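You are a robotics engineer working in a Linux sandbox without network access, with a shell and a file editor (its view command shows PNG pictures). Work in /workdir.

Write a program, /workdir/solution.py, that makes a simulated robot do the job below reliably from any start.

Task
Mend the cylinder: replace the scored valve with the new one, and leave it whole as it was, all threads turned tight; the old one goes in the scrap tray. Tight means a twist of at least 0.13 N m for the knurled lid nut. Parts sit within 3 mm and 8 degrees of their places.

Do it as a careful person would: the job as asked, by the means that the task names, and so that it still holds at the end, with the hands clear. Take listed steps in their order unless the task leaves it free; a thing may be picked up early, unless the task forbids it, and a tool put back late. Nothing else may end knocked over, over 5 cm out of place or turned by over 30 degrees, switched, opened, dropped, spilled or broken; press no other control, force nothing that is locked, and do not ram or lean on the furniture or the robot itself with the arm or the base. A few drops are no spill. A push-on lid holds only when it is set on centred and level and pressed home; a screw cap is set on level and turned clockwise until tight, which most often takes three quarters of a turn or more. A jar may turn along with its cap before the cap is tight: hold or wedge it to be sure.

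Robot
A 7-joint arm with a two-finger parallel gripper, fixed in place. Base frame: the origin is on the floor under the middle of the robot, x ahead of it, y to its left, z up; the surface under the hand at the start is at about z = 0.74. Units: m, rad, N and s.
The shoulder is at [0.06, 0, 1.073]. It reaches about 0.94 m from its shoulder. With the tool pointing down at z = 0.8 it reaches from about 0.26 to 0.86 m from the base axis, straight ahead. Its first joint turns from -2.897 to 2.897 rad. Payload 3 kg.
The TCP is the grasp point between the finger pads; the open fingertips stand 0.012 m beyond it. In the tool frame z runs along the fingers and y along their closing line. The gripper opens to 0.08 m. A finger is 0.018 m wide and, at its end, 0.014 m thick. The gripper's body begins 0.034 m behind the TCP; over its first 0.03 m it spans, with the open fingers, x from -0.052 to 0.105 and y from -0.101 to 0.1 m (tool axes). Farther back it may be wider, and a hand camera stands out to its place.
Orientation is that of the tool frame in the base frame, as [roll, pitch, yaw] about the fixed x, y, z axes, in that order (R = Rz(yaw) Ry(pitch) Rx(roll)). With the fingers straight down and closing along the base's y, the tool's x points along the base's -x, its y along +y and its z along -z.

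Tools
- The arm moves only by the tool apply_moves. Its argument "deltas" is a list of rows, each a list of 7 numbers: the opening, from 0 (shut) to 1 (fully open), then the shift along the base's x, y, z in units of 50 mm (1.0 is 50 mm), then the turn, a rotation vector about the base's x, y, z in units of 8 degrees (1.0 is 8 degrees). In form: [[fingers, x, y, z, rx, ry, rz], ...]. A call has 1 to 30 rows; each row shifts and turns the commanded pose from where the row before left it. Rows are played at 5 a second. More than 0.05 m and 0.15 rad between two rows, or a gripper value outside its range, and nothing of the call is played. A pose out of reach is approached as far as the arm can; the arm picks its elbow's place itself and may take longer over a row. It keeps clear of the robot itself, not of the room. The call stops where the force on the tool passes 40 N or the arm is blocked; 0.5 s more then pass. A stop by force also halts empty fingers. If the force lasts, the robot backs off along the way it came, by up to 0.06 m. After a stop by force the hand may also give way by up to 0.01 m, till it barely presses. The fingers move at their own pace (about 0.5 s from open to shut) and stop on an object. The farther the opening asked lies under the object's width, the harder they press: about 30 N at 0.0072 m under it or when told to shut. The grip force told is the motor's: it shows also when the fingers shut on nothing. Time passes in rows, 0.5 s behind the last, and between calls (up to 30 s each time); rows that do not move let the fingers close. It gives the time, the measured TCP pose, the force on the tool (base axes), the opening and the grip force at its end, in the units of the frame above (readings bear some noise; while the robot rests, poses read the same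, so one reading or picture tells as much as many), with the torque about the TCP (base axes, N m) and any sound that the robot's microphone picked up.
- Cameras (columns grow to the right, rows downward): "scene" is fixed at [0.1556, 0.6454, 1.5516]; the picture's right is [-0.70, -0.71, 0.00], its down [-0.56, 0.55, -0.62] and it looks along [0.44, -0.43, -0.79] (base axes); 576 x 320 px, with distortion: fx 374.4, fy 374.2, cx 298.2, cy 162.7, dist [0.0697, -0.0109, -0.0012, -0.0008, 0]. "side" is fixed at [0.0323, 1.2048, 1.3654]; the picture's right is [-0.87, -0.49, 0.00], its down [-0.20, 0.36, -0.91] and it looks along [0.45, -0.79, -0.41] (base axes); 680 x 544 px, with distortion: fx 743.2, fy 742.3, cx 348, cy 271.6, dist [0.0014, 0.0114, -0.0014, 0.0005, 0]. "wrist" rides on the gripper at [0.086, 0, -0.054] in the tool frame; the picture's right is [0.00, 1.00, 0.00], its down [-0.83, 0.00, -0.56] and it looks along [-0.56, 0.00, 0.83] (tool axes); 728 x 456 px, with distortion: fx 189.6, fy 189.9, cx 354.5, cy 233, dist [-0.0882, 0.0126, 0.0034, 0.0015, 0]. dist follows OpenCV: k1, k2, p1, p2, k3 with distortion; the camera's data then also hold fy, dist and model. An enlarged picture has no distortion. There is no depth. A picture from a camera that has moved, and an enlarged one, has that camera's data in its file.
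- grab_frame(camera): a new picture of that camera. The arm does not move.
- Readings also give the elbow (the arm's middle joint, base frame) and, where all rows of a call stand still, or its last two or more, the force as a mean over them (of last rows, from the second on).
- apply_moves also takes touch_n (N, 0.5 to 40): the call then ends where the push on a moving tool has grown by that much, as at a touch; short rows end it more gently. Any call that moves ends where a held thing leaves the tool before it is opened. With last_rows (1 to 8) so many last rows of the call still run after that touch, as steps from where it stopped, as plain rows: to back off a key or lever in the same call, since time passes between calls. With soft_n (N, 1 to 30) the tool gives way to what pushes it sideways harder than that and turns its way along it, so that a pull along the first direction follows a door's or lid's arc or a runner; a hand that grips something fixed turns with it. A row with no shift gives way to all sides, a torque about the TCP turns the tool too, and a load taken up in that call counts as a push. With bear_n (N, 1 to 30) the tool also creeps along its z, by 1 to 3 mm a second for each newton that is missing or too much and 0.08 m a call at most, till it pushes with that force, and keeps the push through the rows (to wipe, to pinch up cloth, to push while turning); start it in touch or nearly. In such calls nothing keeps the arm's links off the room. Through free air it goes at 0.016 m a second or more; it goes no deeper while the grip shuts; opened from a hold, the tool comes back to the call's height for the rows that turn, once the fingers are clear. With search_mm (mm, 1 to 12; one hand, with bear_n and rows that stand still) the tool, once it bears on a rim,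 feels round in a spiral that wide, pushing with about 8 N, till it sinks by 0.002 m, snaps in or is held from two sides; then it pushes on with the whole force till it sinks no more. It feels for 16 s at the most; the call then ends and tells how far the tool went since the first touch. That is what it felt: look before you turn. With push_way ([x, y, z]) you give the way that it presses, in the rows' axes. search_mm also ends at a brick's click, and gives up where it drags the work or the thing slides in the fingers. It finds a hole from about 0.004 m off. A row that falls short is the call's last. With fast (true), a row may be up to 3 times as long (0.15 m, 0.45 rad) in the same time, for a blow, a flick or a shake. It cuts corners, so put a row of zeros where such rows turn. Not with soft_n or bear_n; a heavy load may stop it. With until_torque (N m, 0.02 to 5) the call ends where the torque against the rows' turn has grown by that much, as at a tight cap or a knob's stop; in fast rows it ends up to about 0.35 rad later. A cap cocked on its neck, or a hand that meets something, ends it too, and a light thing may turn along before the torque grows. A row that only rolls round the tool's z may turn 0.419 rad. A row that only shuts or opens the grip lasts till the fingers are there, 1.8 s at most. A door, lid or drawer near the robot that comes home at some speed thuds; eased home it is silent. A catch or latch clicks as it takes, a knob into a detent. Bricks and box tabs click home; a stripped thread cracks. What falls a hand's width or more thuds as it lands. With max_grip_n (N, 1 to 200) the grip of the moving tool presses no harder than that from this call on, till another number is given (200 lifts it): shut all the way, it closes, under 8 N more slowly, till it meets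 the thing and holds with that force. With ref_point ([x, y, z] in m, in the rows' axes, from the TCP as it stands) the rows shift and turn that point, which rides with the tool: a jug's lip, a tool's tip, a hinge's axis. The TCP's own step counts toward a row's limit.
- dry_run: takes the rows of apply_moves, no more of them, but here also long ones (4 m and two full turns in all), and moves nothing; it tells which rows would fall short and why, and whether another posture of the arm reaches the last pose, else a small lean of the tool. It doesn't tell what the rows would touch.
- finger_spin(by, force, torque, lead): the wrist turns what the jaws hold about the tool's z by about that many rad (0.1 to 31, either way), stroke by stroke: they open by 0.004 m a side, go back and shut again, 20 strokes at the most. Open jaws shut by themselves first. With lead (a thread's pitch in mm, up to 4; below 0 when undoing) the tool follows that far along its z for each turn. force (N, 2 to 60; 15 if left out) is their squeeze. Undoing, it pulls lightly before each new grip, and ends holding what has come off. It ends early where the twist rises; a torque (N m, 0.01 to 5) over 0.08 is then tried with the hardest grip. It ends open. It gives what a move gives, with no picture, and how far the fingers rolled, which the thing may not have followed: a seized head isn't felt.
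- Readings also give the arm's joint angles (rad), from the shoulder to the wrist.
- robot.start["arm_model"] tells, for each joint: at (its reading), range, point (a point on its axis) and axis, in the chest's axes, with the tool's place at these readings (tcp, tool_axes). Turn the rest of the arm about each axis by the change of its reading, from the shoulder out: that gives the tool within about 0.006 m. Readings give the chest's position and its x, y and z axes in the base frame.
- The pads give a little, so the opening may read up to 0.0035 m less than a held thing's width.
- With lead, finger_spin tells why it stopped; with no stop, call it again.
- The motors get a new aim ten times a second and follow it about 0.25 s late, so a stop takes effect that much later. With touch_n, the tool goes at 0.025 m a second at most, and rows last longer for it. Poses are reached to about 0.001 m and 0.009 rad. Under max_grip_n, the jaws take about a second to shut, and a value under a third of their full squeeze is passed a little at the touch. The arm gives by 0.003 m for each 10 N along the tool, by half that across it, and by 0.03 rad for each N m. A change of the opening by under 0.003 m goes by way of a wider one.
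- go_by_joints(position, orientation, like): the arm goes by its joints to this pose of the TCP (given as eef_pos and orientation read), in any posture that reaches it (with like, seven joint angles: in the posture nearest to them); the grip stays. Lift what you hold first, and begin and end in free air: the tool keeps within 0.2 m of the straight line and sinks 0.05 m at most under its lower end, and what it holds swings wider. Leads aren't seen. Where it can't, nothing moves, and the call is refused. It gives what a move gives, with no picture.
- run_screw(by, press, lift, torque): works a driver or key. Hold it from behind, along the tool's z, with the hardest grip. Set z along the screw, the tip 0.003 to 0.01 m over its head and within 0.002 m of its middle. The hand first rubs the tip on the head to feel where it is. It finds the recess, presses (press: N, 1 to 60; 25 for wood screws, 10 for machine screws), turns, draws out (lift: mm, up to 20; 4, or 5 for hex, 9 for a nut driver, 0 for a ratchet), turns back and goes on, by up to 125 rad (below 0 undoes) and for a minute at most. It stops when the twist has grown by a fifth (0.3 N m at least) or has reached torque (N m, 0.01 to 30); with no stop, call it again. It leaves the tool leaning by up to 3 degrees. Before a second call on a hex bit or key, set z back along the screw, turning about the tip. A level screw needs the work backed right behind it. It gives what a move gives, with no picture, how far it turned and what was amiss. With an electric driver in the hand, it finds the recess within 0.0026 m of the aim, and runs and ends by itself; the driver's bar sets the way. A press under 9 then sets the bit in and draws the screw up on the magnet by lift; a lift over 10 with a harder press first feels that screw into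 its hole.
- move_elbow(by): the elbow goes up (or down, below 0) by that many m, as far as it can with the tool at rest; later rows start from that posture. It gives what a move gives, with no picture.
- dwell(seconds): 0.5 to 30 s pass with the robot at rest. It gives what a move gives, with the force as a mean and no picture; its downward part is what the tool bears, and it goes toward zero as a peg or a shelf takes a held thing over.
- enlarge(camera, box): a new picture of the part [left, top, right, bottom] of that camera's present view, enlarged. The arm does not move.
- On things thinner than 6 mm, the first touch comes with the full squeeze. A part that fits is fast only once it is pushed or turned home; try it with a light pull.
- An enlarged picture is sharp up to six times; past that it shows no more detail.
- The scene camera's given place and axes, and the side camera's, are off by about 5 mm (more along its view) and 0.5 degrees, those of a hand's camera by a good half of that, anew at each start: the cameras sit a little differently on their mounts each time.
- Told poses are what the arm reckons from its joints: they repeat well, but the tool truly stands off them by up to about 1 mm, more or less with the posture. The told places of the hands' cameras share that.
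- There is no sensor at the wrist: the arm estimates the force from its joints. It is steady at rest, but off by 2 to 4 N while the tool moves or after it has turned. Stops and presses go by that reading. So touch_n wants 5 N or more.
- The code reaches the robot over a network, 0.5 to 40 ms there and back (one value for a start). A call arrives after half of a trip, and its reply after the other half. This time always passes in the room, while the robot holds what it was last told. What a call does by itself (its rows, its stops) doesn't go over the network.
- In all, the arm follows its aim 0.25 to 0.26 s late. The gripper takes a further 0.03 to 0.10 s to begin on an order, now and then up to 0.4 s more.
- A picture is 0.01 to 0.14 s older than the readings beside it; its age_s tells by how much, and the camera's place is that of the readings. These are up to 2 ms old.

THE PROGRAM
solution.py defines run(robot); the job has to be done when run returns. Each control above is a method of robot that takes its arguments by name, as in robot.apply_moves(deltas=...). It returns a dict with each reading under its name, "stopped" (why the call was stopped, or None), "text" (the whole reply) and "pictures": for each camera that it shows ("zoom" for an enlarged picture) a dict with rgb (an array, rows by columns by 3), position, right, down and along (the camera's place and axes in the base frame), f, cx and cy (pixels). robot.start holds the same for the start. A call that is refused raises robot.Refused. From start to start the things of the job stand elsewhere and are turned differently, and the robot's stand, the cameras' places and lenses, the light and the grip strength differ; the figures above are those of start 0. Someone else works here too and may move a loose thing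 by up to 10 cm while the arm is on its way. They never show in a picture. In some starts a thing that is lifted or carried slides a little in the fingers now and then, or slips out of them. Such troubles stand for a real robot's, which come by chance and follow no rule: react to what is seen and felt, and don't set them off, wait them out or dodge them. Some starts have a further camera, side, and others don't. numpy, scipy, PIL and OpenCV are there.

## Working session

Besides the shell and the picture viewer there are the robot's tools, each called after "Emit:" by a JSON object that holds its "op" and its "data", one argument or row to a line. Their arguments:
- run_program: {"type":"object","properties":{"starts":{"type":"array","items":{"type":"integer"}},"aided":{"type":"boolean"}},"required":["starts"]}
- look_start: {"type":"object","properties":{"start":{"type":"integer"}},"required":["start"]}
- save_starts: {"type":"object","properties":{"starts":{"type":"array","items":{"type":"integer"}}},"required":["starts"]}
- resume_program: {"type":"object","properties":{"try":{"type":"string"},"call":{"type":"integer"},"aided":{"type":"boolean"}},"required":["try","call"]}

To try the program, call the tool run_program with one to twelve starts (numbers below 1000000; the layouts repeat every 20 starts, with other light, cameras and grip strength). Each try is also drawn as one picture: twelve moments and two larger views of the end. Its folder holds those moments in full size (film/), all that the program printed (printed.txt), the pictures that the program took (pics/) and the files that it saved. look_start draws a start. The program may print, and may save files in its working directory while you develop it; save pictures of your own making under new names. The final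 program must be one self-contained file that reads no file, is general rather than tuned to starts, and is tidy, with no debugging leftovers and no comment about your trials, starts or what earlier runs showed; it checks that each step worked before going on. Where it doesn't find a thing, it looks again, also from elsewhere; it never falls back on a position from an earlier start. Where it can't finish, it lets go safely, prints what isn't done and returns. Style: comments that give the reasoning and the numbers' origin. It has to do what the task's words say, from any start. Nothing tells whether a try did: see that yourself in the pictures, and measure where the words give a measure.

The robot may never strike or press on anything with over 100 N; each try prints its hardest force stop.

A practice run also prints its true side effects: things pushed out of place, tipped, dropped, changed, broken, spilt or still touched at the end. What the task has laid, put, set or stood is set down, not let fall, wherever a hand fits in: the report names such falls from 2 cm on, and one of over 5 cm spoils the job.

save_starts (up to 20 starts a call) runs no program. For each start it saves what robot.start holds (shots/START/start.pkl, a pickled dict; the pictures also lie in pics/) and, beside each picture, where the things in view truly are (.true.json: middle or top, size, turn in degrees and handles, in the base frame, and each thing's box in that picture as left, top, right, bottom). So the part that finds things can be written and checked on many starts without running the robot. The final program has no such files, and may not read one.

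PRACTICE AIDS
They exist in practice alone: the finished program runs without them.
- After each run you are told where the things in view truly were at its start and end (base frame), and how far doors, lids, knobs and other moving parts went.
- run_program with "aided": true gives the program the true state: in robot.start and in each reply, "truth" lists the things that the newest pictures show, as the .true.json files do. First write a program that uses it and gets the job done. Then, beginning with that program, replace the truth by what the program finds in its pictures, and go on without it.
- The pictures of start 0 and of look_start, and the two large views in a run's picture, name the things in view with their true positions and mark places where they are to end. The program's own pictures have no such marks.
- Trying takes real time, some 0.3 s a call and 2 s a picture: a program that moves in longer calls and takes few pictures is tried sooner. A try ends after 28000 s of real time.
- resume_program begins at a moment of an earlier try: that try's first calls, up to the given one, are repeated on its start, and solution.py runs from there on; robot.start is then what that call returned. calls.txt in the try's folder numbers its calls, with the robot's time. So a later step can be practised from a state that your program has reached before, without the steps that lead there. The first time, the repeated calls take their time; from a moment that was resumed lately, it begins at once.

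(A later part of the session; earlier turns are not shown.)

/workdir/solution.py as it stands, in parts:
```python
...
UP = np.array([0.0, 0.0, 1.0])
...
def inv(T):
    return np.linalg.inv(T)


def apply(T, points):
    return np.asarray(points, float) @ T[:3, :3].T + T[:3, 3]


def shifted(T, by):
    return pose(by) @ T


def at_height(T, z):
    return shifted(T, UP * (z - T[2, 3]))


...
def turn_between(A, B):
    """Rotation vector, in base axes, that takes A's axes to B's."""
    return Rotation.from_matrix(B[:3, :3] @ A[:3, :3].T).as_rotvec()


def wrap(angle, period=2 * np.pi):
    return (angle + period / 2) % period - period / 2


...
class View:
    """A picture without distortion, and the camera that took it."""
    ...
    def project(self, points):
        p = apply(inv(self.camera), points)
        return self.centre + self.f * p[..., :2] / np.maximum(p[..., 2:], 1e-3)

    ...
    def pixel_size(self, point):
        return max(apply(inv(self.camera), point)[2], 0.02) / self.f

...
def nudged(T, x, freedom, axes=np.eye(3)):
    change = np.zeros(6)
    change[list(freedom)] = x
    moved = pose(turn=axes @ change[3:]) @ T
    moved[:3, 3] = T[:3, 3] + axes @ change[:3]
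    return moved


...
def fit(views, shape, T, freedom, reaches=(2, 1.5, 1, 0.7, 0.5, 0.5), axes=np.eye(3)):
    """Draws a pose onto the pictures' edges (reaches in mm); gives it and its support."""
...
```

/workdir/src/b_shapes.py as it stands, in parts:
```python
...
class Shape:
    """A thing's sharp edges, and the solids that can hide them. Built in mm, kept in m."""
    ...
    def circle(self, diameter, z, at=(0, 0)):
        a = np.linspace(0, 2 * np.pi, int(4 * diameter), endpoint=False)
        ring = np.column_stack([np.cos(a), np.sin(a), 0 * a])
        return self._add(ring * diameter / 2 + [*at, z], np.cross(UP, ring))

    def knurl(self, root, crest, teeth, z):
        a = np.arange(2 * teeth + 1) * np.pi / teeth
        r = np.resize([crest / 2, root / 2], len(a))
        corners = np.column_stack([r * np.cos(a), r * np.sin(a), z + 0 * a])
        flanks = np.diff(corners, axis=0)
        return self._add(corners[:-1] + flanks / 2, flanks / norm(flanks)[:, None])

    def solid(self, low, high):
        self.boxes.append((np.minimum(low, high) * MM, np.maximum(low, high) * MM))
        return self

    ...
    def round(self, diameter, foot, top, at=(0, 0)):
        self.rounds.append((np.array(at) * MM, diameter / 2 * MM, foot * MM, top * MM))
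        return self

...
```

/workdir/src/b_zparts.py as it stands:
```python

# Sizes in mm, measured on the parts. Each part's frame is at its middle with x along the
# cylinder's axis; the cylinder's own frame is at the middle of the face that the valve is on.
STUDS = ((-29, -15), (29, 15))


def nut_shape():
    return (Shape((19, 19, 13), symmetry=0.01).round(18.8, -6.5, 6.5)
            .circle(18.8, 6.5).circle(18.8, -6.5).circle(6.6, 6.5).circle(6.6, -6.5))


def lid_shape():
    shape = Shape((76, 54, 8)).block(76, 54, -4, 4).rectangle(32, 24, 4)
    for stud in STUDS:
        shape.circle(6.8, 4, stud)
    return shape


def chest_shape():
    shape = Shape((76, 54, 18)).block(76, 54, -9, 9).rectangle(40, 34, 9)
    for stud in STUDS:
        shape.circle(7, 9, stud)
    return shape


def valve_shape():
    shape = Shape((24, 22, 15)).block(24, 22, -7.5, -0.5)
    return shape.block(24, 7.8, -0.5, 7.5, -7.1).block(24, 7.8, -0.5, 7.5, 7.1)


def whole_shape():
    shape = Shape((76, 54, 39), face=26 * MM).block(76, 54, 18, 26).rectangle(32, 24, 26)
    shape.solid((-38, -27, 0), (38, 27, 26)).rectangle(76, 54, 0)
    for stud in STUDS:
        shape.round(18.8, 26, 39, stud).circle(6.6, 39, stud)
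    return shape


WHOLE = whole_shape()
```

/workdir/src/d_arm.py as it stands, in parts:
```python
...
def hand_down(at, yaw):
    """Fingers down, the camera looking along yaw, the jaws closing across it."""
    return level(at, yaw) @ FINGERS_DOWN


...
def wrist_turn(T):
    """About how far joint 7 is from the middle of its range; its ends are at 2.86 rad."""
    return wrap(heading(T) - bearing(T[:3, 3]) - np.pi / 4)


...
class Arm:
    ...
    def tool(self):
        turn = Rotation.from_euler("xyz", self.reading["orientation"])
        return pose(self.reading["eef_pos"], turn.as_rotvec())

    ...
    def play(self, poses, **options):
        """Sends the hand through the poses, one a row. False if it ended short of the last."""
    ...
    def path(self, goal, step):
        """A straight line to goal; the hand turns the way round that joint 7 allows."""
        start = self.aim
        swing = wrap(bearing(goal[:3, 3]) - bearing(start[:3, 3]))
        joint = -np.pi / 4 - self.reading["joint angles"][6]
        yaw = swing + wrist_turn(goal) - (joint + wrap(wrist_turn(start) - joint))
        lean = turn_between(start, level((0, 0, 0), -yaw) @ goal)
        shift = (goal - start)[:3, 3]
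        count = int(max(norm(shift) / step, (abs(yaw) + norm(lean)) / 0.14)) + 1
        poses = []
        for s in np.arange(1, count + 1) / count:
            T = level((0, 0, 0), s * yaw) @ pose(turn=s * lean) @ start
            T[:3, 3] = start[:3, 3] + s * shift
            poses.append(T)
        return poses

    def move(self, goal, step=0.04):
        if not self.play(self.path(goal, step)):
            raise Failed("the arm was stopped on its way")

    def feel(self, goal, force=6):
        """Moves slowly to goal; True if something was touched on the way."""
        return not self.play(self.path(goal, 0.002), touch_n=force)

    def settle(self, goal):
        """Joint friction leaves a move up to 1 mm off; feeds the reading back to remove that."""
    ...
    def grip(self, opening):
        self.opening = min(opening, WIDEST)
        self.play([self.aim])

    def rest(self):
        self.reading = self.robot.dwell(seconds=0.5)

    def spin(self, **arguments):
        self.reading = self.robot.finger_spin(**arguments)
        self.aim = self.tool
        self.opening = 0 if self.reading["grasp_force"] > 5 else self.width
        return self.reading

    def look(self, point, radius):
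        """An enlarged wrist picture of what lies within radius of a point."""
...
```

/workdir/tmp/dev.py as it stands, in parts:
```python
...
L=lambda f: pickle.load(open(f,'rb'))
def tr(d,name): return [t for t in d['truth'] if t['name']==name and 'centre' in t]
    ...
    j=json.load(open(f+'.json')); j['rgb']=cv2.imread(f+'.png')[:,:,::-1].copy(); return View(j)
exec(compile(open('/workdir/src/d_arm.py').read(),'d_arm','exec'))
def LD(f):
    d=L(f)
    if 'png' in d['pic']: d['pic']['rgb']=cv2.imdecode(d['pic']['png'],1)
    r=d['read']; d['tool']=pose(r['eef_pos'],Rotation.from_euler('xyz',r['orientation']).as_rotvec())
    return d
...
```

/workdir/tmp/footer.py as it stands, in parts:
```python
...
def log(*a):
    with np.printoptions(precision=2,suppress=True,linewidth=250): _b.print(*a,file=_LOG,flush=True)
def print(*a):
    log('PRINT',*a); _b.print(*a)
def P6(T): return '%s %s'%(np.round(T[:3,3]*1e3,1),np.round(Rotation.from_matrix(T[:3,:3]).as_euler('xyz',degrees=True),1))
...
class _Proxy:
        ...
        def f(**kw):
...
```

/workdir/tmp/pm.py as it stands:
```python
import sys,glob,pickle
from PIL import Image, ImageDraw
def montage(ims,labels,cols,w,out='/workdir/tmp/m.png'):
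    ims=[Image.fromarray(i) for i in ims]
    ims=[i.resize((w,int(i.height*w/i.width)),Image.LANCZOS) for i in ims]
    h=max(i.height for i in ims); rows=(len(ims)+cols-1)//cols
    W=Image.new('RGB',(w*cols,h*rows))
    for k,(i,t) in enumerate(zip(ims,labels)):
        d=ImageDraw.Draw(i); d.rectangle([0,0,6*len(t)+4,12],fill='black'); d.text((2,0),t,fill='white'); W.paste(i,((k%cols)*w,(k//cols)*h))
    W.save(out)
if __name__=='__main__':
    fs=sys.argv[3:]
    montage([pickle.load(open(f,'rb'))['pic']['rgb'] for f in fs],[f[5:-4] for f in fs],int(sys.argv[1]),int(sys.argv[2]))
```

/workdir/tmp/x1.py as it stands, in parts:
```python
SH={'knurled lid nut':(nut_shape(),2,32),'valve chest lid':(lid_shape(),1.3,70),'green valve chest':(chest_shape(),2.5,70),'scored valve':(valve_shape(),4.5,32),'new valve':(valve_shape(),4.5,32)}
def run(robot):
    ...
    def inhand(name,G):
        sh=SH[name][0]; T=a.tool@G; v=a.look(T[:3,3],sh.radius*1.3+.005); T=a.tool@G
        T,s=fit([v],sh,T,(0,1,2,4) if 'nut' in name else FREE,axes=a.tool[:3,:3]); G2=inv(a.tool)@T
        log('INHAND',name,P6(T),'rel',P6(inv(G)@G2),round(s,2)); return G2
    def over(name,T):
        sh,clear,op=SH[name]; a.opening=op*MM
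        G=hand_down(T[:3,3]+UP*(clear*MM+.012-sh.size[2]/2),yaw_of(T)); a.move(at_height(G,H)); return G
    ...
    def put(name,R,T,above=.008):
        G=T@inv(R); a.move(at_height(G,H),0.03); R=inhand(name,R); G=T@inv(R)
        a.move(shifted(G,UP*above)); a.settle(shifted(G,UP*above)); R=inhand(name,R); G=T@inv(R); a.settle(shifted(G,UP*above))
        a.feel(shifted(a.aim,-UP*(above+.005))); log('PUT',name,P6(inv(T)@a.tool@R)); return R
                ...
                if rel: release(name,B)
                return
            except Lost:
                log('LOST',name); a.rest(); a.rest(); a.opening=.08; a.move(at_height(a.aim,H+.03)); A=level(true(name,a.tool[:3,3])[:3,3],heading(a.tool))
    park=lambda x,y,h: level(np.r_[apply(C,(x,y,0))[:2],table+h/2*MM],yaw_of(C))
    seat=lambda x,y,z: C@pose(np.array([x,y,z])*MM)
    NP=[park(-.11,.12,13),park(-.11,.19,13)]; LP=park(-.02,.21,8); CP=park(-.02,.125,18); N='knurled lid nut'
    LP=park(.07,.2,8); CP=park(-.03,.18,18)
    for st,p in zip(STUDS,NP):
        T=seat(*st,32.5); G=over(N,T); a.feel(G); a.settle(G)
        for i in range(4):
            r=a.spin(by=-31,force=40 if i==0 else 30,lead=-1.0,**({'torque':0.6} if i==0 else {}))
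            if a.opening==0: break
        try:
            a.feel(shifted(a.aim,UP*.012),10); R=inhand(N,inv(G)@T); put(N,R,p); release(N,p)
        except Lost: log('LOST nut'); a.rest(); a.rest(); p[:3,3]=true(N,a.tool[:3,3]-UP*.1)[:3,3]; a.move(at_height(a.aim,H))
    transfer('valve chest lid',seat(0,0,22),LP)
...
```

```bash
cd /workdir; python - <<'EOF'
s=open('src/b_shapes.py').read()
i=s.index('    def knurl'); j=s.index('    def solid(self')
open('src/b_shapes.py','w').write(s[:i]+s[j:])
s=open('src/b_zparts.py').read()
i=s.index('def nut_shape'); j=s.index('def lid_shape')
s=s[:i]+'''def nut_shape():
    shape = Shape((19, 19, 13), symmetry=0.01).round(18.6, -3.62, 6.5).round(12.4, -6.5, -3.62)
    return shape.circle(18.6, 6.5).circle(18.6, -3.62).circle(6.6, 6.5).circle(6.6, -6.5)


'''+s[j:]
s=s.replace("shape.round(18.8, 26, 39, stud)","shape.round(18.6, 28.9, 39, stud)")
open('src/b_zparts.py','w').write(s)
s=open('src/d_arm.py').read()
s=s.replace("yaw = swing + wrist_turn(goal) - (joint + wrap(wrist_turn(start) - joint))","yaw = swing + wrap(joint + wrist_turn(goal) - wrist_turn(start)) - joint")
open('src/d_arm.py','w').write(s)
s=open('tmp/x1.py').read()
i=s.index('    for st,p in zip(STUDS,NP):')
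s=s[:i]+'''    def side(cam):
        p=robot.start['pictures'].get(cam)
        if not p: return
        v=View(p); c=v.project(a.tool[:3,3]+UP*.06); h=.12/v.pixel_size(a.tool[:3,3])
        a.rest(); robot.enlarge(camera=cam,box=np.r_[c-[1.25*h,h],c+[1.25*h,h]].round().astype(int).tolist())
    if 'side' in robot.start['pictures']:
        e=np.array(robot.start['pictures']['side']['position']); P=apply(C,(0.05,.15,.3)); az=np.arctan2(*(e-P)[1::-1]); a.opening=.03
        for y in (az-np.pi/2,az): a.move(hand_down(P,y)); side('side')
        for T in (hand_down(P+[.5,0,0],0),hand_down(P,0)):
            r=robot.dry_run(deltas=[[1,*((T-a.aim)[:3,3]/.05).tolist(),*(turn_between(a.aim,T)/np.radians(8)).tolist()]]); log({k:v for k,v in r.items() if k!='truth'})
    k=int(round(C[1,3]*100))
    for st,tq in zip(STUDS,{34:(.2,.3),30:(.16,.4),24:(.25,.6),40:(.2,.25)}[k]):
        T=seat(*st,32.5); G=over(N,T); a.feel(G); a.settle(G)
        for i in range(4):
            r=a.spin(by=-31,force=40 if i==0 else 30,lead=-1.0,**({'torque':0.6} if i==0 else {}))
            if a.opening==0: break
        a.feel(shifted(a.aim,UP*.012),10); R=inhand(N,inv(G)@T); put(N,R,T,.013)
        for i in range(4):
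            r=a.spin(by=31,force=30,lead=1.0,torque=tq); log(r['text']); log({k:v for k,v in r.items() if k not in('truth','text')})
            if 'stopped' in r['text']: break
        v=a.look(T[:3,3],.02); log('NUT',P6(inv(T)@fit([v],SH[N][0],T,(0,1,2))[0]))
        a.move(G); a.settle(G); a.grip(0); a.rest()
        for i in range(8):
            a.play([nudged(a.aim,[-.004],[5])]); a.rest(); log('TQ',a.reading['ft_torque'],a.reading['orientation'])
            if abs(a.reading['ft_torque'][2])>tq: break
        a.grip(.03)
        a.move(at_height(a.aim,H))
    a.move(hand_down(apply(C,(0,0,.083)),b+np.pi/2)); a.look(C[:3,3]+UP*.026,.05)
'''
s=s.replace("k=int(round(C[1,3]*100))","k=int(lid['centre'][1]*100)")
open('tmp/x2.py','w').write(s)
EOF
cat src/[a-d]*.py tmp/x2.py tmp/footer.py > solution.py; python -m py_compile solution.py
```

```text
(no output)
```

Emit:
{"op": "run_program", "data": {
  "starts": [0,13,15,1],
  "aided": true
}}

```text
start 0: the program ran to its end; ended at 595 s after 142 calls; force stops 0; side effects: none; picture: runs/010_start0/film.png
truly, at the start (base frame, m): new valve middle [0.591, 0.543, 0.751], turned -131.0 degrees; green valve chest middle [0.605, 0.345, 0.811], turned -90.0 degrees; valve chest lid middle [0.605, 0.345, 0.824], turned -90.0 degrees; knurled lid nut middle [0.62, 0.316, 0.834], turned -90.0 degrees; knurled lid nut middle [0.59, 0.374, 0.834], turned -90.0 degrees; scrap tray top [0.582, 0.105, 0.744], turned -99.0 degrees; scrap tray middle [0.582, 0.105, 0.746], turned -99.0 degrees
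truly, at the end (base frame, m): new valve middle [0.591, 0.543, 0.751], turned -131.0 degrees; green valve chest middle [0.604, 0.344, 0.811], turned -91.0 degrees; valve chest lid middle [0.604, 0.344, 0.824], turned -91.0 degrees; knurled lid nut middle [0.618, 0.315, 0.834], turned -109.0 degrees; knurled lid nut middle [0.589, 0.373, 0.834], turned -119.0 degrees; scrap tray top [0.582, 0.105, 0.744], turned -99.0 degrees; lagged steam cylinder middle [0.604, 0.344, 0.789], turned -91.0 degrees; scrap tray middle [0.582, 0.105, 0.746], turned -99.0 degrees; shallow blue tray middle [0.619, 0.592, 0.746], turned -89.0 degrees; valve chest leaflet middle [0.922, 0.235, 0.873], turned -91.0 degrees; yellow duster middle [0.862, 0.674, 0.759], its own corners [[0.954, 0.737, 0.755], [0.947, 0.63, 0.743], [0.754, 0.615, 0.745], [0.903, 0.775, 0.755]], 30% lying open

start 13: the program crashed; ended at 28 s after 25 calls; force stops 0; side effects: none; picture: runs/010_start13/film.png
truly, at the start (base frame, m): new valve middle [0.619, 0.533, 0.751], turned -115.0 degrees; green valve chest middle [0.605, 0.295, 0.811], turned -90.0 degrees; valve chest lid middle [0.605, 0.295, 0.824], turned -90.0 degrees; knurled lid nut middle [0.62, 0.266, 0.834], turned -90.0 degrees; knurled lid nut middle [0.59, 0.324, 0.834], turned -90.0 degrees; scrap tray top [0.615, 0.086, 0.744], turned -110.0 degrees; lagged steam cylinder middle [0.605, 0.295, 0.789], turned -90.0 degrees; scrap tray middle [0.615, 0.086, 0.746], turned -110.0 degrees
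truly, at the end (base frame, m): new valve middle [0.619, 0.533, 0.751], turned -115.0 degrees; green valve chest middle [0.605, 0.295, 0.811], turned -90.0 degrees; valve chest lid middle [0.605, 0.295, 0.824], turned -90.0 degrees; knurled lid nut middle [0.62, 0.266, 0.834], turned -90.0 degrees; knurled lid nut middle [0.59, 0.324, 0.834], turned -90.0 degrees; scrap tray top [0.615, 0.086, 0.744], turned -110.0 degrees; lagged steam cylinder middle [0.605, 0.295, 0.789], turned -90.0 degrees; shallow blue tray middle [0.627, 0.536, 0.746], turned -82.0 degrees
Traceback (most recent call last):
  File "solution.py", line 693, in run
    _run(_Proxy(robot))
    ~~~~^^^^^^^^^^^^^^^
  File "solution.py", line 631, in run
    for y in (az-np.pi/2,az): a.move(hand_down(P,y)); side('side')
                                                      ~~~~^^^^^^^^
  File "solution.py", line 628, in side
    a.rest(); robot.enlarge(camera=cam,box=np.r_[c-[1.25*h,h],c+[1.25*h,h]].round().astype(int).tolist())
              ~~~~~~~~~~~~~^^^^^^^^^^^^^^^^^^^^^^^^^^^^^^^^^^^^^^^^^^^^^^^^^^^^^^^^^^^^^^^^^^^^^^^^^^^^^^
  File "solution.py", line 666, in f
    r=getattr(s._r,name)(**kw); s.n+=1
Refused: -107 is not a number from 0 to 544

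start 15: the program ran to its end; ended at 504 s after 147 calls; force stops 0; side effects: none; picture: runs/010_start15/film.png
truly, at the start (base frame, m): new valve middle [0.605, 0.461, 0.751], turned 58.0 degrees; green valve chest middle [0.655, 0.245, 0.811], turned -90.0 degrees; valve chest lid middle [0.655, 0.245, 0.824], turned -90.0 degrees; knurled lid nut middle [0.67, 0.216, 0.834], turned -90.0 degrees; knurled lid nut middle [0.64, 0.274, 0.834], turned -90.0 degrees; scrap tray top [0.685, 0.06, 0.744], turned -125.0 degrees
truly, at the end (base frame, m): new valve middle [0.605, 0.461, 0.751], turned 58.0 degrees; green valve chest middle [0.655, 0.246, 0.811], turned -90.0 degrees; valve chest lid middle [0.655, 0.246, 0.824], turned -90.0 degrees; knurled lid nut middle [0.808, 0.161, 0.749], turned 157.0 degrees; knurled lid nut middle [0.64, 0.275, 0.834], turned -115.0 degrees; scrap tray top [0.685, 0.06, 0.744], turned -125.0 degrees; lagged steam cylinder middle [0.655, 0.246, 0.789], turned -90.0 degrees; scrap tray middle [0.685, 0.06, 0.746], turned -125.0 degrees; shallow blue tray middle [0.672, 0.478, 0.746], turned -98.0 degrees; valve chest leaflet middle [0.948, 0.157, 0.873], turned -87.0 degrees; yellow duster middle [0.912, 0.574, 0.759], its own corners [[1.004, 0.637, 0.755], [0.997, 0.53, 0.743], [0.804, 0.515, 0.745], [0.953, 0.675, 0.755]], 30% lying open

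start 1: the program crashed; ended at 33 s after 30 calls; force stops 0; side effects: none; picture: runs/010_start1/film.png
truly, at the start (base frame, m): new valve middle [0.619, 0.662, 0.753], turned 35.0 degrees; green valve chest middle [0.605, 0.395, 0.811], turned -90.0 degrees; valve chest lid middle [0.605, 0.395, 0.824], turned -90.0 degrees; knurled lid nut middle [0.62, 0.366, 0.834], turned -90.0 degrees; knurled lid nut middle [0.59, 0.424, 0.834], turned -90.0 degrees; scrap tray top [0.644, 0.193, 0.744], turned -91.0 degrees; scrap tray middle [0.644, 0.193, 0.746], turned -91.0 degrees
truly, at the end (base frame, m): new valve middle [0.619, 0.662, 0.753], turned 35.0 degrees; green valve chest middle [0.605, 0.395, 0.811], turned -90.0 degrees; valve chest lid middle [0.605, 0.395, 0.824], turned -90.0 degrees; knurled lid nut middle [0.62, 0.366, 0.834], turned -90.0 degrees; knurled lid nut middle [0.59, 0.424, 0.834], turned -90.0 degrees; scrap tray top [0.644, 0.193, 0.744], turned -91.0 degrees; lagged steam cylinder middle [0.605, 0.395, 0.789], turned -90.0 degrees
Traceback (most recent call last):
  File "solution.py", line 693, in run
    _run(_Proxy(robot))
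    ~~~~^^^^^^^^^^^^^^^
  File "solution.py", line 635, in run
    for st,tq in zip(STUDS,{34:(.2,.3),30:(.16,.4),24:(.25,.6),40:(.2,.25)}[k]):
                           ~~~~~~~~~~~~~~~~~~~~~~~~~~~~~~~~~~~~~~~~~~~~~~~~^^^
KeyError: 39
```

```bash
cd /workdir; grep -v "settle\|^t:\|^eef\|^orient\|^wrist\|^ft_\|^grip_\|^grasp\|^joint\|^elbow\|^chest\|rest \|^{'t\|^#[0-9]*   t" runs/010_start0/log.txt | sed -n '30,125p' | cut -c1-330
```

```text
#25 PIC side
#26 move  t 33.4 [ 454.4  393.3 1102.2] [-3.14, 0.0, -1.089] F [0.6, 0.5, -0.1] Tz 0.04 w 0.03 0.0 q7 -1.265 
#28 PIC side
#29  would fall short: row 1 (row 1: the arm is stretched; short by 0.234 m and 0.96 rad; no clear posture reaches the last pose from here)
{'stopped': None, 'text': 'would fall short: row 1 (row 1: the arm is stretched; short by 0.234 m and 0.96 rad; no clear posture reaches the last pose from here)', 'would fall short': 'row 1 (row 1: the arm is stretched; short by 0.234 m and 0.96 rad; no clear posture reaches the last pose from here)', 'pictures': {}}
#30  every row is in reach
{'stopped': None, 'text': 'every row is in reach', 'every row is in reach': '', 'pictures': {}}
#31 over>move  t 36.5 [619.1 314.  864.3] [3.135, -0.002, -1.569] F [0.6, 0.8, -1.0] Tz 0.24 w 0.0321 0.0 q7 -0.93 
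      TRUE scrap tray 0.582 0.105 0.746 -99.0 0
      TRUE valve chest leaflet 0.922 0.235 0.873 -91.0 0
#32 feel {'touch_n': 6} t 39.5 [619.  314.2 842.6] [3.136, -0.002, -1.569] F [0.3, -0.3, -0.2] Tz -0.08 w 0.0321 0.0 q7 -0.922 
#35 spin {'by': -31, 'force': 40, 'lead': -1.0, 'torque': 0.6} t 102.0 [619.8 315.9 844.7] [3.138, -0.007, 1.22] F [0.2, -2.0, 0.5] Tz -0.21 w 0.0287 0.1 q7 -3.409 ['fingers rolled: -15.359', 'strokes: 6']
      TRUE knurled lid nut 0.62 0.316 0.837 70.0 0
#36 spin {'by': -31, 'force': 30, 'lead': -1.0} t 156.6 [619.7 314.9 851.6] [-3.136, -0.009, 1.227] F [0.2, -2.2, 0.6] Tz -0.1 w 0.0176 30.2 q7 -3.417 ['fingers rolled: -12.566', 'strokes: 5', 'stopped: it has come off its thread and is still held']
      TRUE knurled lid nut 0.62 0.315 0.844 71.0 1
#37 feel {'touch_n': 10} t 158.5 [619.8 314.6 863.5] [-3.136, -0.009, 1.227] F [-0.3, 1.9, 0.1] Tz -0.13 w 0.0176 30.2 q7 -3.426 
      TRUE knurled lid nut 0.62 0.315 0.856 71.0 1
#39 PIC inhand>look
INHAND knurled lid nut [618.9 314.5 856.3] [  -0.3    0.5 -109.7] rel [ 0.6 -0.7  0.4] [-0. -0.  0.] 0.92
#40 put>move  t 164.3 [617.6 315.3 865.4] [3.14, 0.002, -1.564] F [0.5, 2.5, -0.6] Tz -0.09 w 0.0176 29.7 q7 -0.885 
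      TRUE knurled lid nut 0.618 0.316 0.858 -89.0 1
      TRUE knurled lid nut 0.617 0.316 0.857 -89.0 1
#42 PIC put>inhand>look
INHAND knurled lid nut [616.9 315.3 857.7] [ 0.1  0.4 90. ] rel [-0.7  1.3 -0.4] [0.  0.5 0. ] 0.87
#43 put>move  t 166.0 [618.7 316.  855.4] [3.14, 0.014, -1.571] F [-0.3, 1.7, -0.6] Tz -0.04 w 0.0176 30.4 q7 -0.883 
      TRUE knurled lid nut 0.619 0.316 0.848 -89.0 1
      TRUE knurled lid nut 0.62 0.315 0.848 -89.0 0
      TRUE knurled lid nut 0.62 0.315 0.848 -89.0 1
      TRUE knurled lid nut 0.62 0.316 0.848 -89.0 0
      TRUE knurled lid nut 0.619 0.316 0.848 -89.0 1
#50 PIC put>inhand>look
INHAND knurled lid nut [618.7 315.3 848.1] [ 0.1 -0.1 89.9] rel [ 0.1  0.  -0.2] [ 0.  -0.1  0. ] 0.88
      TRUE knurled lid nut 0.621 0.316 0.848 -89.0 1
      TRUE knurled lid nut 0.619 0.316 0.848 -89.0 0
      TRUE knurled lid nut 0.62 0.315 0.848 -89.0 0
      TRUE knurled lid nut 0.62 0.315 0.849 -89.0 0
      TRUE knurled lid nut 0.62 0.316 0.847 -89.0 0
#56 put>feel {'touch_n': 6} t 176.1 [619.8 315.3 846.1] [-3.14, 0.005, -1.576] F [-0.5, -1.1, 1.5] Tz 0.1 w 0.0176 30.1 q7 -0.867 ['stopped in row 7: the force on the tool changed by as much as was asked; the commanded pose now lies on the ro']
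      TRUE knurled lid nut 0.62 0.316 0.838 -89.0 0
PUT knurled lid nut [0.2 0.  3.5] [-0.1  0.1 -0.3]
#57 spin {'by': 31, 'force': 30, 'lead': 1.0, 'torque': 0.2} t 244.5 [618.7 315.3 842.9] [3.133, -0.019, 1.375] F [-1.7, 1.1, -3.2] Tz -0.28 w 0.0288 0.0 q7 2.075 ['fingers rolled: 22.166', 'strokes: 8']
      TRUE green valve chest 0.605 0.344 0.811 -90.0 0
      TRUE valve chest lid 0.605 0.344 0.824 -90.0 0
      TRUE knurled lid nut 0.619 0.315 0.835 83.0 0
      TRUE lagged steam cylinder 0.605 0.344 0.789 -90.0 0
mean force: [-1.43, 1.25, -3.87]
fingers rolled: 22.166
strokes: 8
{'stopped': None, 't': 244.5, 'eef_pos': [0.6187, 0.3153, 0.8429], 'orientation': [3.133, -0.019, 1.375], 'wrist_force': [-1.7, 1.1, -3.2], 'mean force': [-1.43, 1.25, -3.87], 'ft_torque': [0.02, -0.04, -0.28], 'grip_width': 0.0288, 'grasp_force': 0.0, 'joint angles': [0.834, 0.613, -0.342, 1.866, 0.318, 0.696, 2.075], 'elbow': 
#58 spin {'by': 31, 'force': 30, 'lead': 1.0, 'torque': 0.2} t 301.6 [619.4 314.3 844.1] [3.131, 0.002, 3.122] F [-0.3, 1.0, -1.7] Tz -0.12 w 0.0287 0.2 q7 -0.005 ['fingers rolled: 6.999', 'strokes: 7', 'stopped: the twist at the wrist rose to the torque asked for']
      TRUE green valve chest 0.604 0.344 0.811 -91.0 0
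      TRUE valve chest lid 0.604 0.344 0.824 -91.0 0
      TRUE knurled lid nut 0.618 0.315 0.834 -109.0 0
      TRUE knurled lid nut 0.589 0.373 0.834 -91.0 0
      TRUE lagged steam cylinder 0.604 0.344 0.789 -91.0 0
mean force: [-0.57, 1.15, -1.49]
fingers rolled: 6.999
strokes: 7
stopped: the twist at the wrist rose to the torque asked for
{'stopped': 'the twist at the wrist rose to the torque asked for', 't': 301.6, 'eef_pos': [0.6194, 0.3143, 0.8441], 'orientation': [3.131, 0.002, 3.122], 'wrist_force': [-0.3, 1.0, -1.7], 'mean force': [-0.57, 1.15, -1.49], 'ft_torque': [-0.05, 0.11, -0.12], 'grip_width': 0.0287, 'grasp_force': 0.2, 'joint angles': [1.347, 0.902
#60 PIC look
NUT [-1.   1.9  0.5] [ 0.  0. -0.]
#61 move  t 305.6 [619.3 315.4 843.3] [3.14, 0.002, -1.569] F [0.2, 0.2, -0.8] Tz 0.0 w 0.0287 0.1 q7 -1.468 
#63 grip  t 307.2 [618.7 315.3 842.3] [3.138, 0.0, -1.572] F [-1.0, -0.7, -0.2] Tz -0.01 w 0.0176 29.4 q7 -1.464 
TQ [-0.06, -0.01, -0.04] [3.138, 0.0, -1.572]
TQ [-0.16, 0.2, 0.05] [3.136, 0.0, -1.579]
TQ [-0.17, 0.12, 0.08] [3.135, 0.0, -1.58]
TQ [-0.06, -0.08, 0.05] [3.14, -0.002, -1.59]
TQ [-0.08, 0.04, 0.1] [3.138, -0.002, -1.591]
TQ [-0.02, 0.0, 0.07] [3.138, 0.0, -1.591]
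      TRUE knurled lid nut 0.618 0.315 0.834 -110.0 0
TQ [0.06, 0.21, 0.11] [3.137, -0.002, -1.6]
TQ [0.12, 0.06, 0.1] [3.138, -0.002, -1.6]
#81 grip  t 323.0 [619.3 315.2 842.4] [3.138, -0.002, -1.606] F [0.3, 0.1, 0.1] Tz -0.06 w 0.0297 0.1 q7 -1.431 
#82 move  t 323.7 [618.8 315.6 865.1] [3.138, -0.002, -1.606] F [0.1, -0.3, -0.6] Tz -0.1 w 0.0297 0.0 q7 -1.412 
#83 over>move  t 325.1 [589.1 373.4 866.1] [3.138, 0.0, -1.576] F [0.0, 0.2, -0.5] Tz 0.16 w 0.0316 0.0 q7 -1.333 
#84 feel {'touch_n': 6} t 328.0 [589.4 373.5 842.8] [3.138, 0.0, -1.576] F [-0.2, 0.6, 0.6] Tz -0.08 w 0.0316 0.1 q7 -1.356 
#90 spin {'by': -31, 'force': 40, 'lead': -1.0, 'torque': 0.6} t 393.5 [589.3 373.1 845.3] [-3.142, 0.007, 1.245] F [0.7, 0.3, 1.5] Tz -0.05 w 0.0287 0.1 q7 -3.419 ['fingers rolled: -15.359', 'strokes: 6']
      TRUE knurled lid nut 0.589 0.373 0.837 70.0 0
#91 spin {'by': -31, 'force': 30, 'lead': -1.0} t 447.9 [589.8 372.9 852.4] [3.131, 0.009, 1.25] F [0.3, -1.9, 0.5] Tz -0.22 w 0.0176 29.9 q7 -3.355 ['fingers rolled: -12.566', 'strokes: 5', 'stopped: it has come off its thread and is still held']
      TRUE knurled lid nut 0.618 0.315 0.834 -109.0 0
      TRUE knurled lid nut 0.59 0.373 0.843 70.0 1
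#92 feel {'touch_n': 10} t 449.8 [589.7 372.8 863.7] [3.133, 0.009, 1.25] F [0.0, 1.9, 0.2] Tz 0.1 w 0.0176 30.4 q7 -3.362 
      TRUE knurled lid nut 0.59 0.373 0.855 70.0 1
#94 PIC inhand>look
INHAND knurled lid nut [588.9 371.9 855.3] [   0.5   -0.8 -108.4] rel [ 1.1 -0.5 -0.8] [-0.  -0.3  0. ] 0.85
#95 put>move  t 455.5 [587.6 373.2 864.4] [-3.134, -0.009, -1.566] F [-0.3, 1.2, -0.1] Tz 0.07 w 0.0178 30.9 q7 -0.794 
      TRUE knurled lid nut 0.588 0.374 0.855 -94.0 0
#97 PIC put>inhand>look
INHAND knurled lid nut [587.2 373.3 855.4] [-0.1 -0.  89.9] rel [-0.9  1.  -0.5] [ 0.  0. -0.] 0.87
#98 put>move  t 457.3 [588.8 374.3 855.8] [-3.138, -0.005, -1.569] F [-0.1, 2.3, 0.2] Tz 0.16 w 0.0178 30.2 q7 -0.792 
      TRUE knurled lid nut 0.589 0.375 0.847 -94.0 0
      TRUE knurled lid nut 0.589 0.374 0.848 -94.0 0
      TRUE knurled lid nut 0.59 0.373 0.847 -94.0 1
      TRUE knurled lid nut 0.59 0.374 0.847 -94.0 0
#104 PIC put>inhand>look
```

```bash
cd /workdir; grep -v "settle\|^t:\|^eef\|^orient\|^wrist\|^ft_\|^grip_\|^grasp\|^joint\|^elbow\|^chest\|rest \|^{'t\|^#[0-9]*   t" runs/010_start15/log.txt | grep -A22 -m1 "INHAND" | cut -c1-330; python -c "
exec(open('tmp/dev.py').read())
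fs=[f for f in sorted(glob.glob('runs/010_start[01]/v*.pkl')) if L(f)['tag']=='side']
montage([LD(f)['pic']['rgb'] for f in fs],[f[5:] for f in fs],2,680)
"
```

```text
INHAND knurled lid nut [675.7 224.4 867.6] [   0.3   -9.9 -119.3] rel [-10.1   1.1   7.8] [-0.  -9.9 -0. ] 0.43
#43 put>move  t 163.8 [671.8 226.5 864.9] [-3.138, -0.175, -1.564] F [-0.9, 1.6, 0.5] Tz -0.2 w 0.0176 27.1 q7 -0.925 
      TRUE knurled lid nut 0.672 0.224 0.854 -96.0 9
      TRUE knurled lid nut 0.672 0.225 0.854 -96.0 9
#45 PIC put>inhand>look
INHAND knurled lid nut [671.2 214.7 870.1] [-0.2 -2.  89.9] rel [-2.5 -0.3  3. ] [ 0.  -2.1 -0. ] 0.46
#46 put>move  t 165.5 [671.8 230.2 845.5] [-3.14, -0.213, -1.572] F [-2.0, 1.1, 7.1] Tz -0.13 w 0.0176 26.3 q7 -0.883 
      TRUE knurled lid nut 0.671 0.228 0.837 -99.0 29
      TRUE knurled lid nut 0.672 0.227 0.837 -99.0 28
      TRUE knurled lid nut 0.672 0.227 0.837 -99.0 29
#53 PIC put>inhand>look
INHAND knurled lid nut [672.1 226.4 840.9] [-0.4 -1.6 89.8] rel [ 9.7 -0.7 -8.3] [ 0.  -1.5 -0. ] 0.36
      TRUE knurled lid nut 0.671 0.227 0.837 -99.0 28
      TRUE knurled lid nut 0.668 0.227 0.837 -99.0 26
      TRUE knurled lid nut 0.668 0.226 0.839 -99.0 16
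      TRUE knurled lid nut 0.67 0.224 0.842 -100.0 6
      TRUE knurled lid nut 0.672 0.223 0.845 -102.0 20
#59 put>feel {'touch_n': 6} t 174.8 [672.6 214.4 849.4] [3.138, -0.237, -1.58] F [1.5, 2.5, 1.4] Tz -0.06 w 0.0176 27.2 q7 -0.888 ['stopped in row 3: the force on the tool changed by as much as was asked; the commanded pose now lies on the ro']
      TRUE knurled lid nut 0.672 0.222 0.844 -102.0 20
PUT knurled lid nut [-4.2 -1.7 11.3] [ 0.2  0.1 -0.5]
#60 spin {'by': 31, 'force': 30, 'lead': 1.0, 'torque': 0.25} t 194.2 [669.  211.4 845.2] [-3.112, -0.239, -1.763] F [0.9, -0.1, 0.4] Tz 0.01 w 0.0054 27.5 q7 -0.77 ['fingers rolled: 3.316', 'strokes: 2', 'stopped: the grip shut on nothing']
      TRUE knurled lid nut 0.808 0.161 0.749 157.0 90
mean force: [0.6, -0.03, 0.32]
```

View /workdir/tmp/m.png

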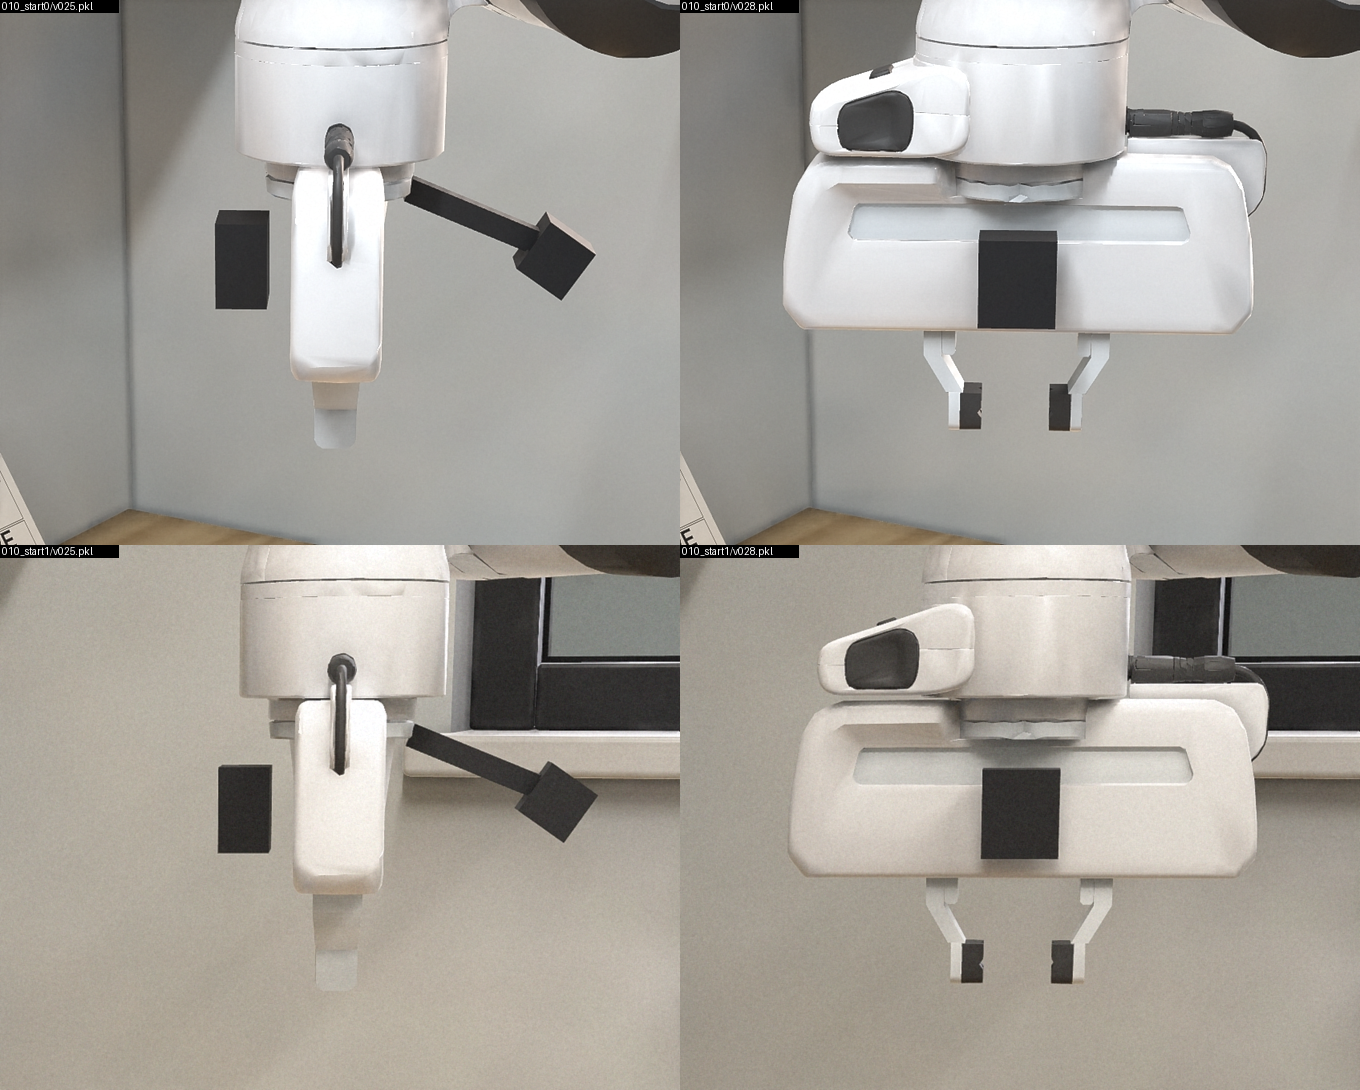

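```bash
cd /workdir; for s in 0 15; do grep -v "settle\|^t:\|^eef\|^orient\|^wrist\|^ft_\|^grip_\|^grasp\|^joint\|^elbow\|^chest\|rest \|^{'\|^#[0-9]*   t\|^mean\|^fingers\|^strokes\|^stopped" runs/010_start$s/log.txt | tac | sed '/^PUT/q' | tac | cut -c1-290; done; python -c "
exec(open('tmp/dev.py').read())
fs=[f for f in sorted(glob.glob('runs/010_start15/v*.pkl')) if 'inhand' in L(f)['tag']][:1]+sorted(glob.glob('runs/010_start0/v*.pkl'))[-2:]
montage([LD(f)['pic']['rgb'] for f in fs],[f[5:] for f in fs],3,600)
d=LD(fs[0]);print([apply(inv(d['tool']),t['centre'])*1e3 for t in tr(d,'knurled lid nut')])
"
```

```text
PUT knurled lid nut [0.4 0.9 3.5] [ 0.1 -0.3  0.3]
#110 spin {'by': 31, 'force': 30, 'lead': 1.0, 'torque': 0.3} t 526.1 [589.2 372.9 845.1] [-3.141, -0.002, 1.559] F [-1.5, 0.6, -3.4] Tz -0.59 w 0.0288 0.1 q7 2.072 ['fingers rolled: 18.85', 'strokes: 7']
      TRUE knurled lid nut 0.618 0.315 0.834 -109.0 0
      TRUE knurled lid nut 0.589 0.373 0.835 -94.0 0
#111 spin {'by': 31, 'force': 30, 'lead': 1.0, 'torque': 0.3} t 569.2 [589.4 373.3 843.8] [-3.141, 0.004, -2.436] F [0.7, 0.4, -1.2] Tz -0.08 w 0.0288 0.0 q7 0.021 ['fingers rolled: 6.807', 'strokes: 5', 'stopped: it turns too hard, or the strokes slip, at about 0.22 N m']
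      TRUE knurled lid nut 0.589 0.373 0.834 -118.0 0
#113 PIC look
NUT [-0.8  0.9  0.5] [ 0.  0. -0.]
#114 move  t 572.2 [589.6 372.9 842.4] [-3.138, -0.002, -1.562] F [0.2, -0.2, 0.3] Tz -0.12 w 0.0288 0.0 q7 -0.763 
#120 grip  t 576.6 [589.2 373.5 842.4] [-3.138, -0.002, -1.574] F [0.9, -1.2, 0.6] Tz -0.16 w 0.0176 30.0 q7 -0.749 
TQ [-0.02, 0.18, -0.08] [-3.138, 0.0, -1.574]
TQ [-0.04, 0.01, -0.08] [-3.14, -0.002, -1.574]
TQ [-0.05, -0.02, -0.09] [-3.14, -0.002, -1.582]
TQ [-0.1, 0.03, -0.05] [-3.14, -0.002, -1.583]
TQ [-0.17, 0.05, 0.03] [-3.14, -0.002, -1.59]
TQ [-0.1, 0.02, -0.02] [-3.141, -0.002, -1.592]
      TRUE knurled lid nut 0.589 0.373 0.834 -119.0 0
TQ [-0.03, 0.08, 0.05] [-3.14, 0.0, -1.599]
TQ [-0.03, 0.12, 0.03] [3.141, 0.0, -1.601]
#138 grip  t 592.1 [589.2 373.5 842.4] [3.141, -0.002, -1.601] F [0.1, -0.8, 0.8] Tz 0.02 w 0.0298 0.1 q7 -0.728 
#139 move  t 592.8 [588.8 373.6 865.1] [3.141, 0.0, -1.601] F [0.8, 0.9, -0.2] Tz -0.01 w 0.0298 0.1 q7 -0.74 
#140 move  t 593.5 [603.3 344.2 885.8] [-3.141, 0.0, -1.566] F [0.1, 0.8, 0.0] Tz -0.18 w 0.0298 0.0 q7 -0.838 
#142 PIC look
PUT knurled lid nut [0.9 0.1 4.1] [ 0.1 -0.2  0.3]
#115 spin {'by': 31, 'force': 30, 'lead': 1.0, 'torque': 0.6} t 417.0 [640.6 275.  846.3] [-3.138, 0.028, 1.384] F [-1.6, 6.7, -3.1] Tz 0.19 w 0.0288 0.1 q7 2.075 ['fingers rolled: 19.024', 'strokes: 7']
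      TRUE knurled lid nut 0.64 0.275 0.835 -108.0 0
#116 spin {'by': 31, 'force': 30, 'lead': 1.0, 'torque': 0.6} t 478.6 [640.2 275.2 843.9] [-3.136, -0.033, -2.386] F [0.0, 1.9, -1.5] Tz 0.17 w 0.0288 0.1 q7 -0.195 ['fingers rolled: 12.811', 'strokes: 7', 'stopped: it turns too hard, or the strokes slip, at about 0.28 N m']
      TRUE knurled lid nut 0.64 0.275 0.834 -115.0 0
#118 PIC look
NUT [0.6 0.6 0.5] [0. 0. 0.]
#119 move  t 481.6 [640.4 273.9 843. ] [3.14, -0.002, -1.566] F [0.3, 1.8, -0.9] Tz 0.08 w 0.0288 0.0 q7 -0.944 
#125 grip  t 486.0 [640.5 274.3 843. ] [3.14, -0.002, -1.576] F [-1.9, -0.9, 0.2] Tz 0.06 w 0.018 27.2 q7 -0.934 
TQ [-0.21, 0.13, 0.08] [3.14, -0.002, -1.578]
TQ [-0.3, 0.12, 0.08] [-3.136, 0.003, -1.585]
TQ [-0.2, -0.07, 0.05] [-3.136, 0.003, -1.585]
TQ [-0.29, 0.0, 0.05] [-3.136, 0.003, -1.585]
TQ [-0.32, -0.07, 0.01] [-3.136, 0.005, -1.592]
TQ [-0.28, -0.09, 0.03] [-3.136, 0.005, -1.593]
TQ [-0.42, 0.05, 0.07] [-3.138, 0.005, -1.6]
TQ [-0.32, 0.02, -0.01] [-3.138, 0.005, -1.6]
#143 grip  t 501.5 [641.3 273.9 842.4] [-3.138, 0.005, -1.611] F [0.6, 2.3, -0.7] Tz 0.0 w 0.0299 0.0 q7 -0.906 
#144 move  t 502.2 [641.2 273.  865.4] [-3.138, 0.005, -1.609] F [1.0, 1.6, -2.0] Tz -0.02 w 0.0299 0.1 q7 -0.918 
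#145 move  t 503.1 [655.8 245.3 886.3] [3.14, 0.0, -1.569] F [1.0, 0.7, 0.0] Tz -0.02 w 0.0299 0.0 q7 -1.019 
#147 PIC look
[array([-0.48, -0.71, 11.3 ]), array([ 36.  , -54.45,  33.  ])]
```

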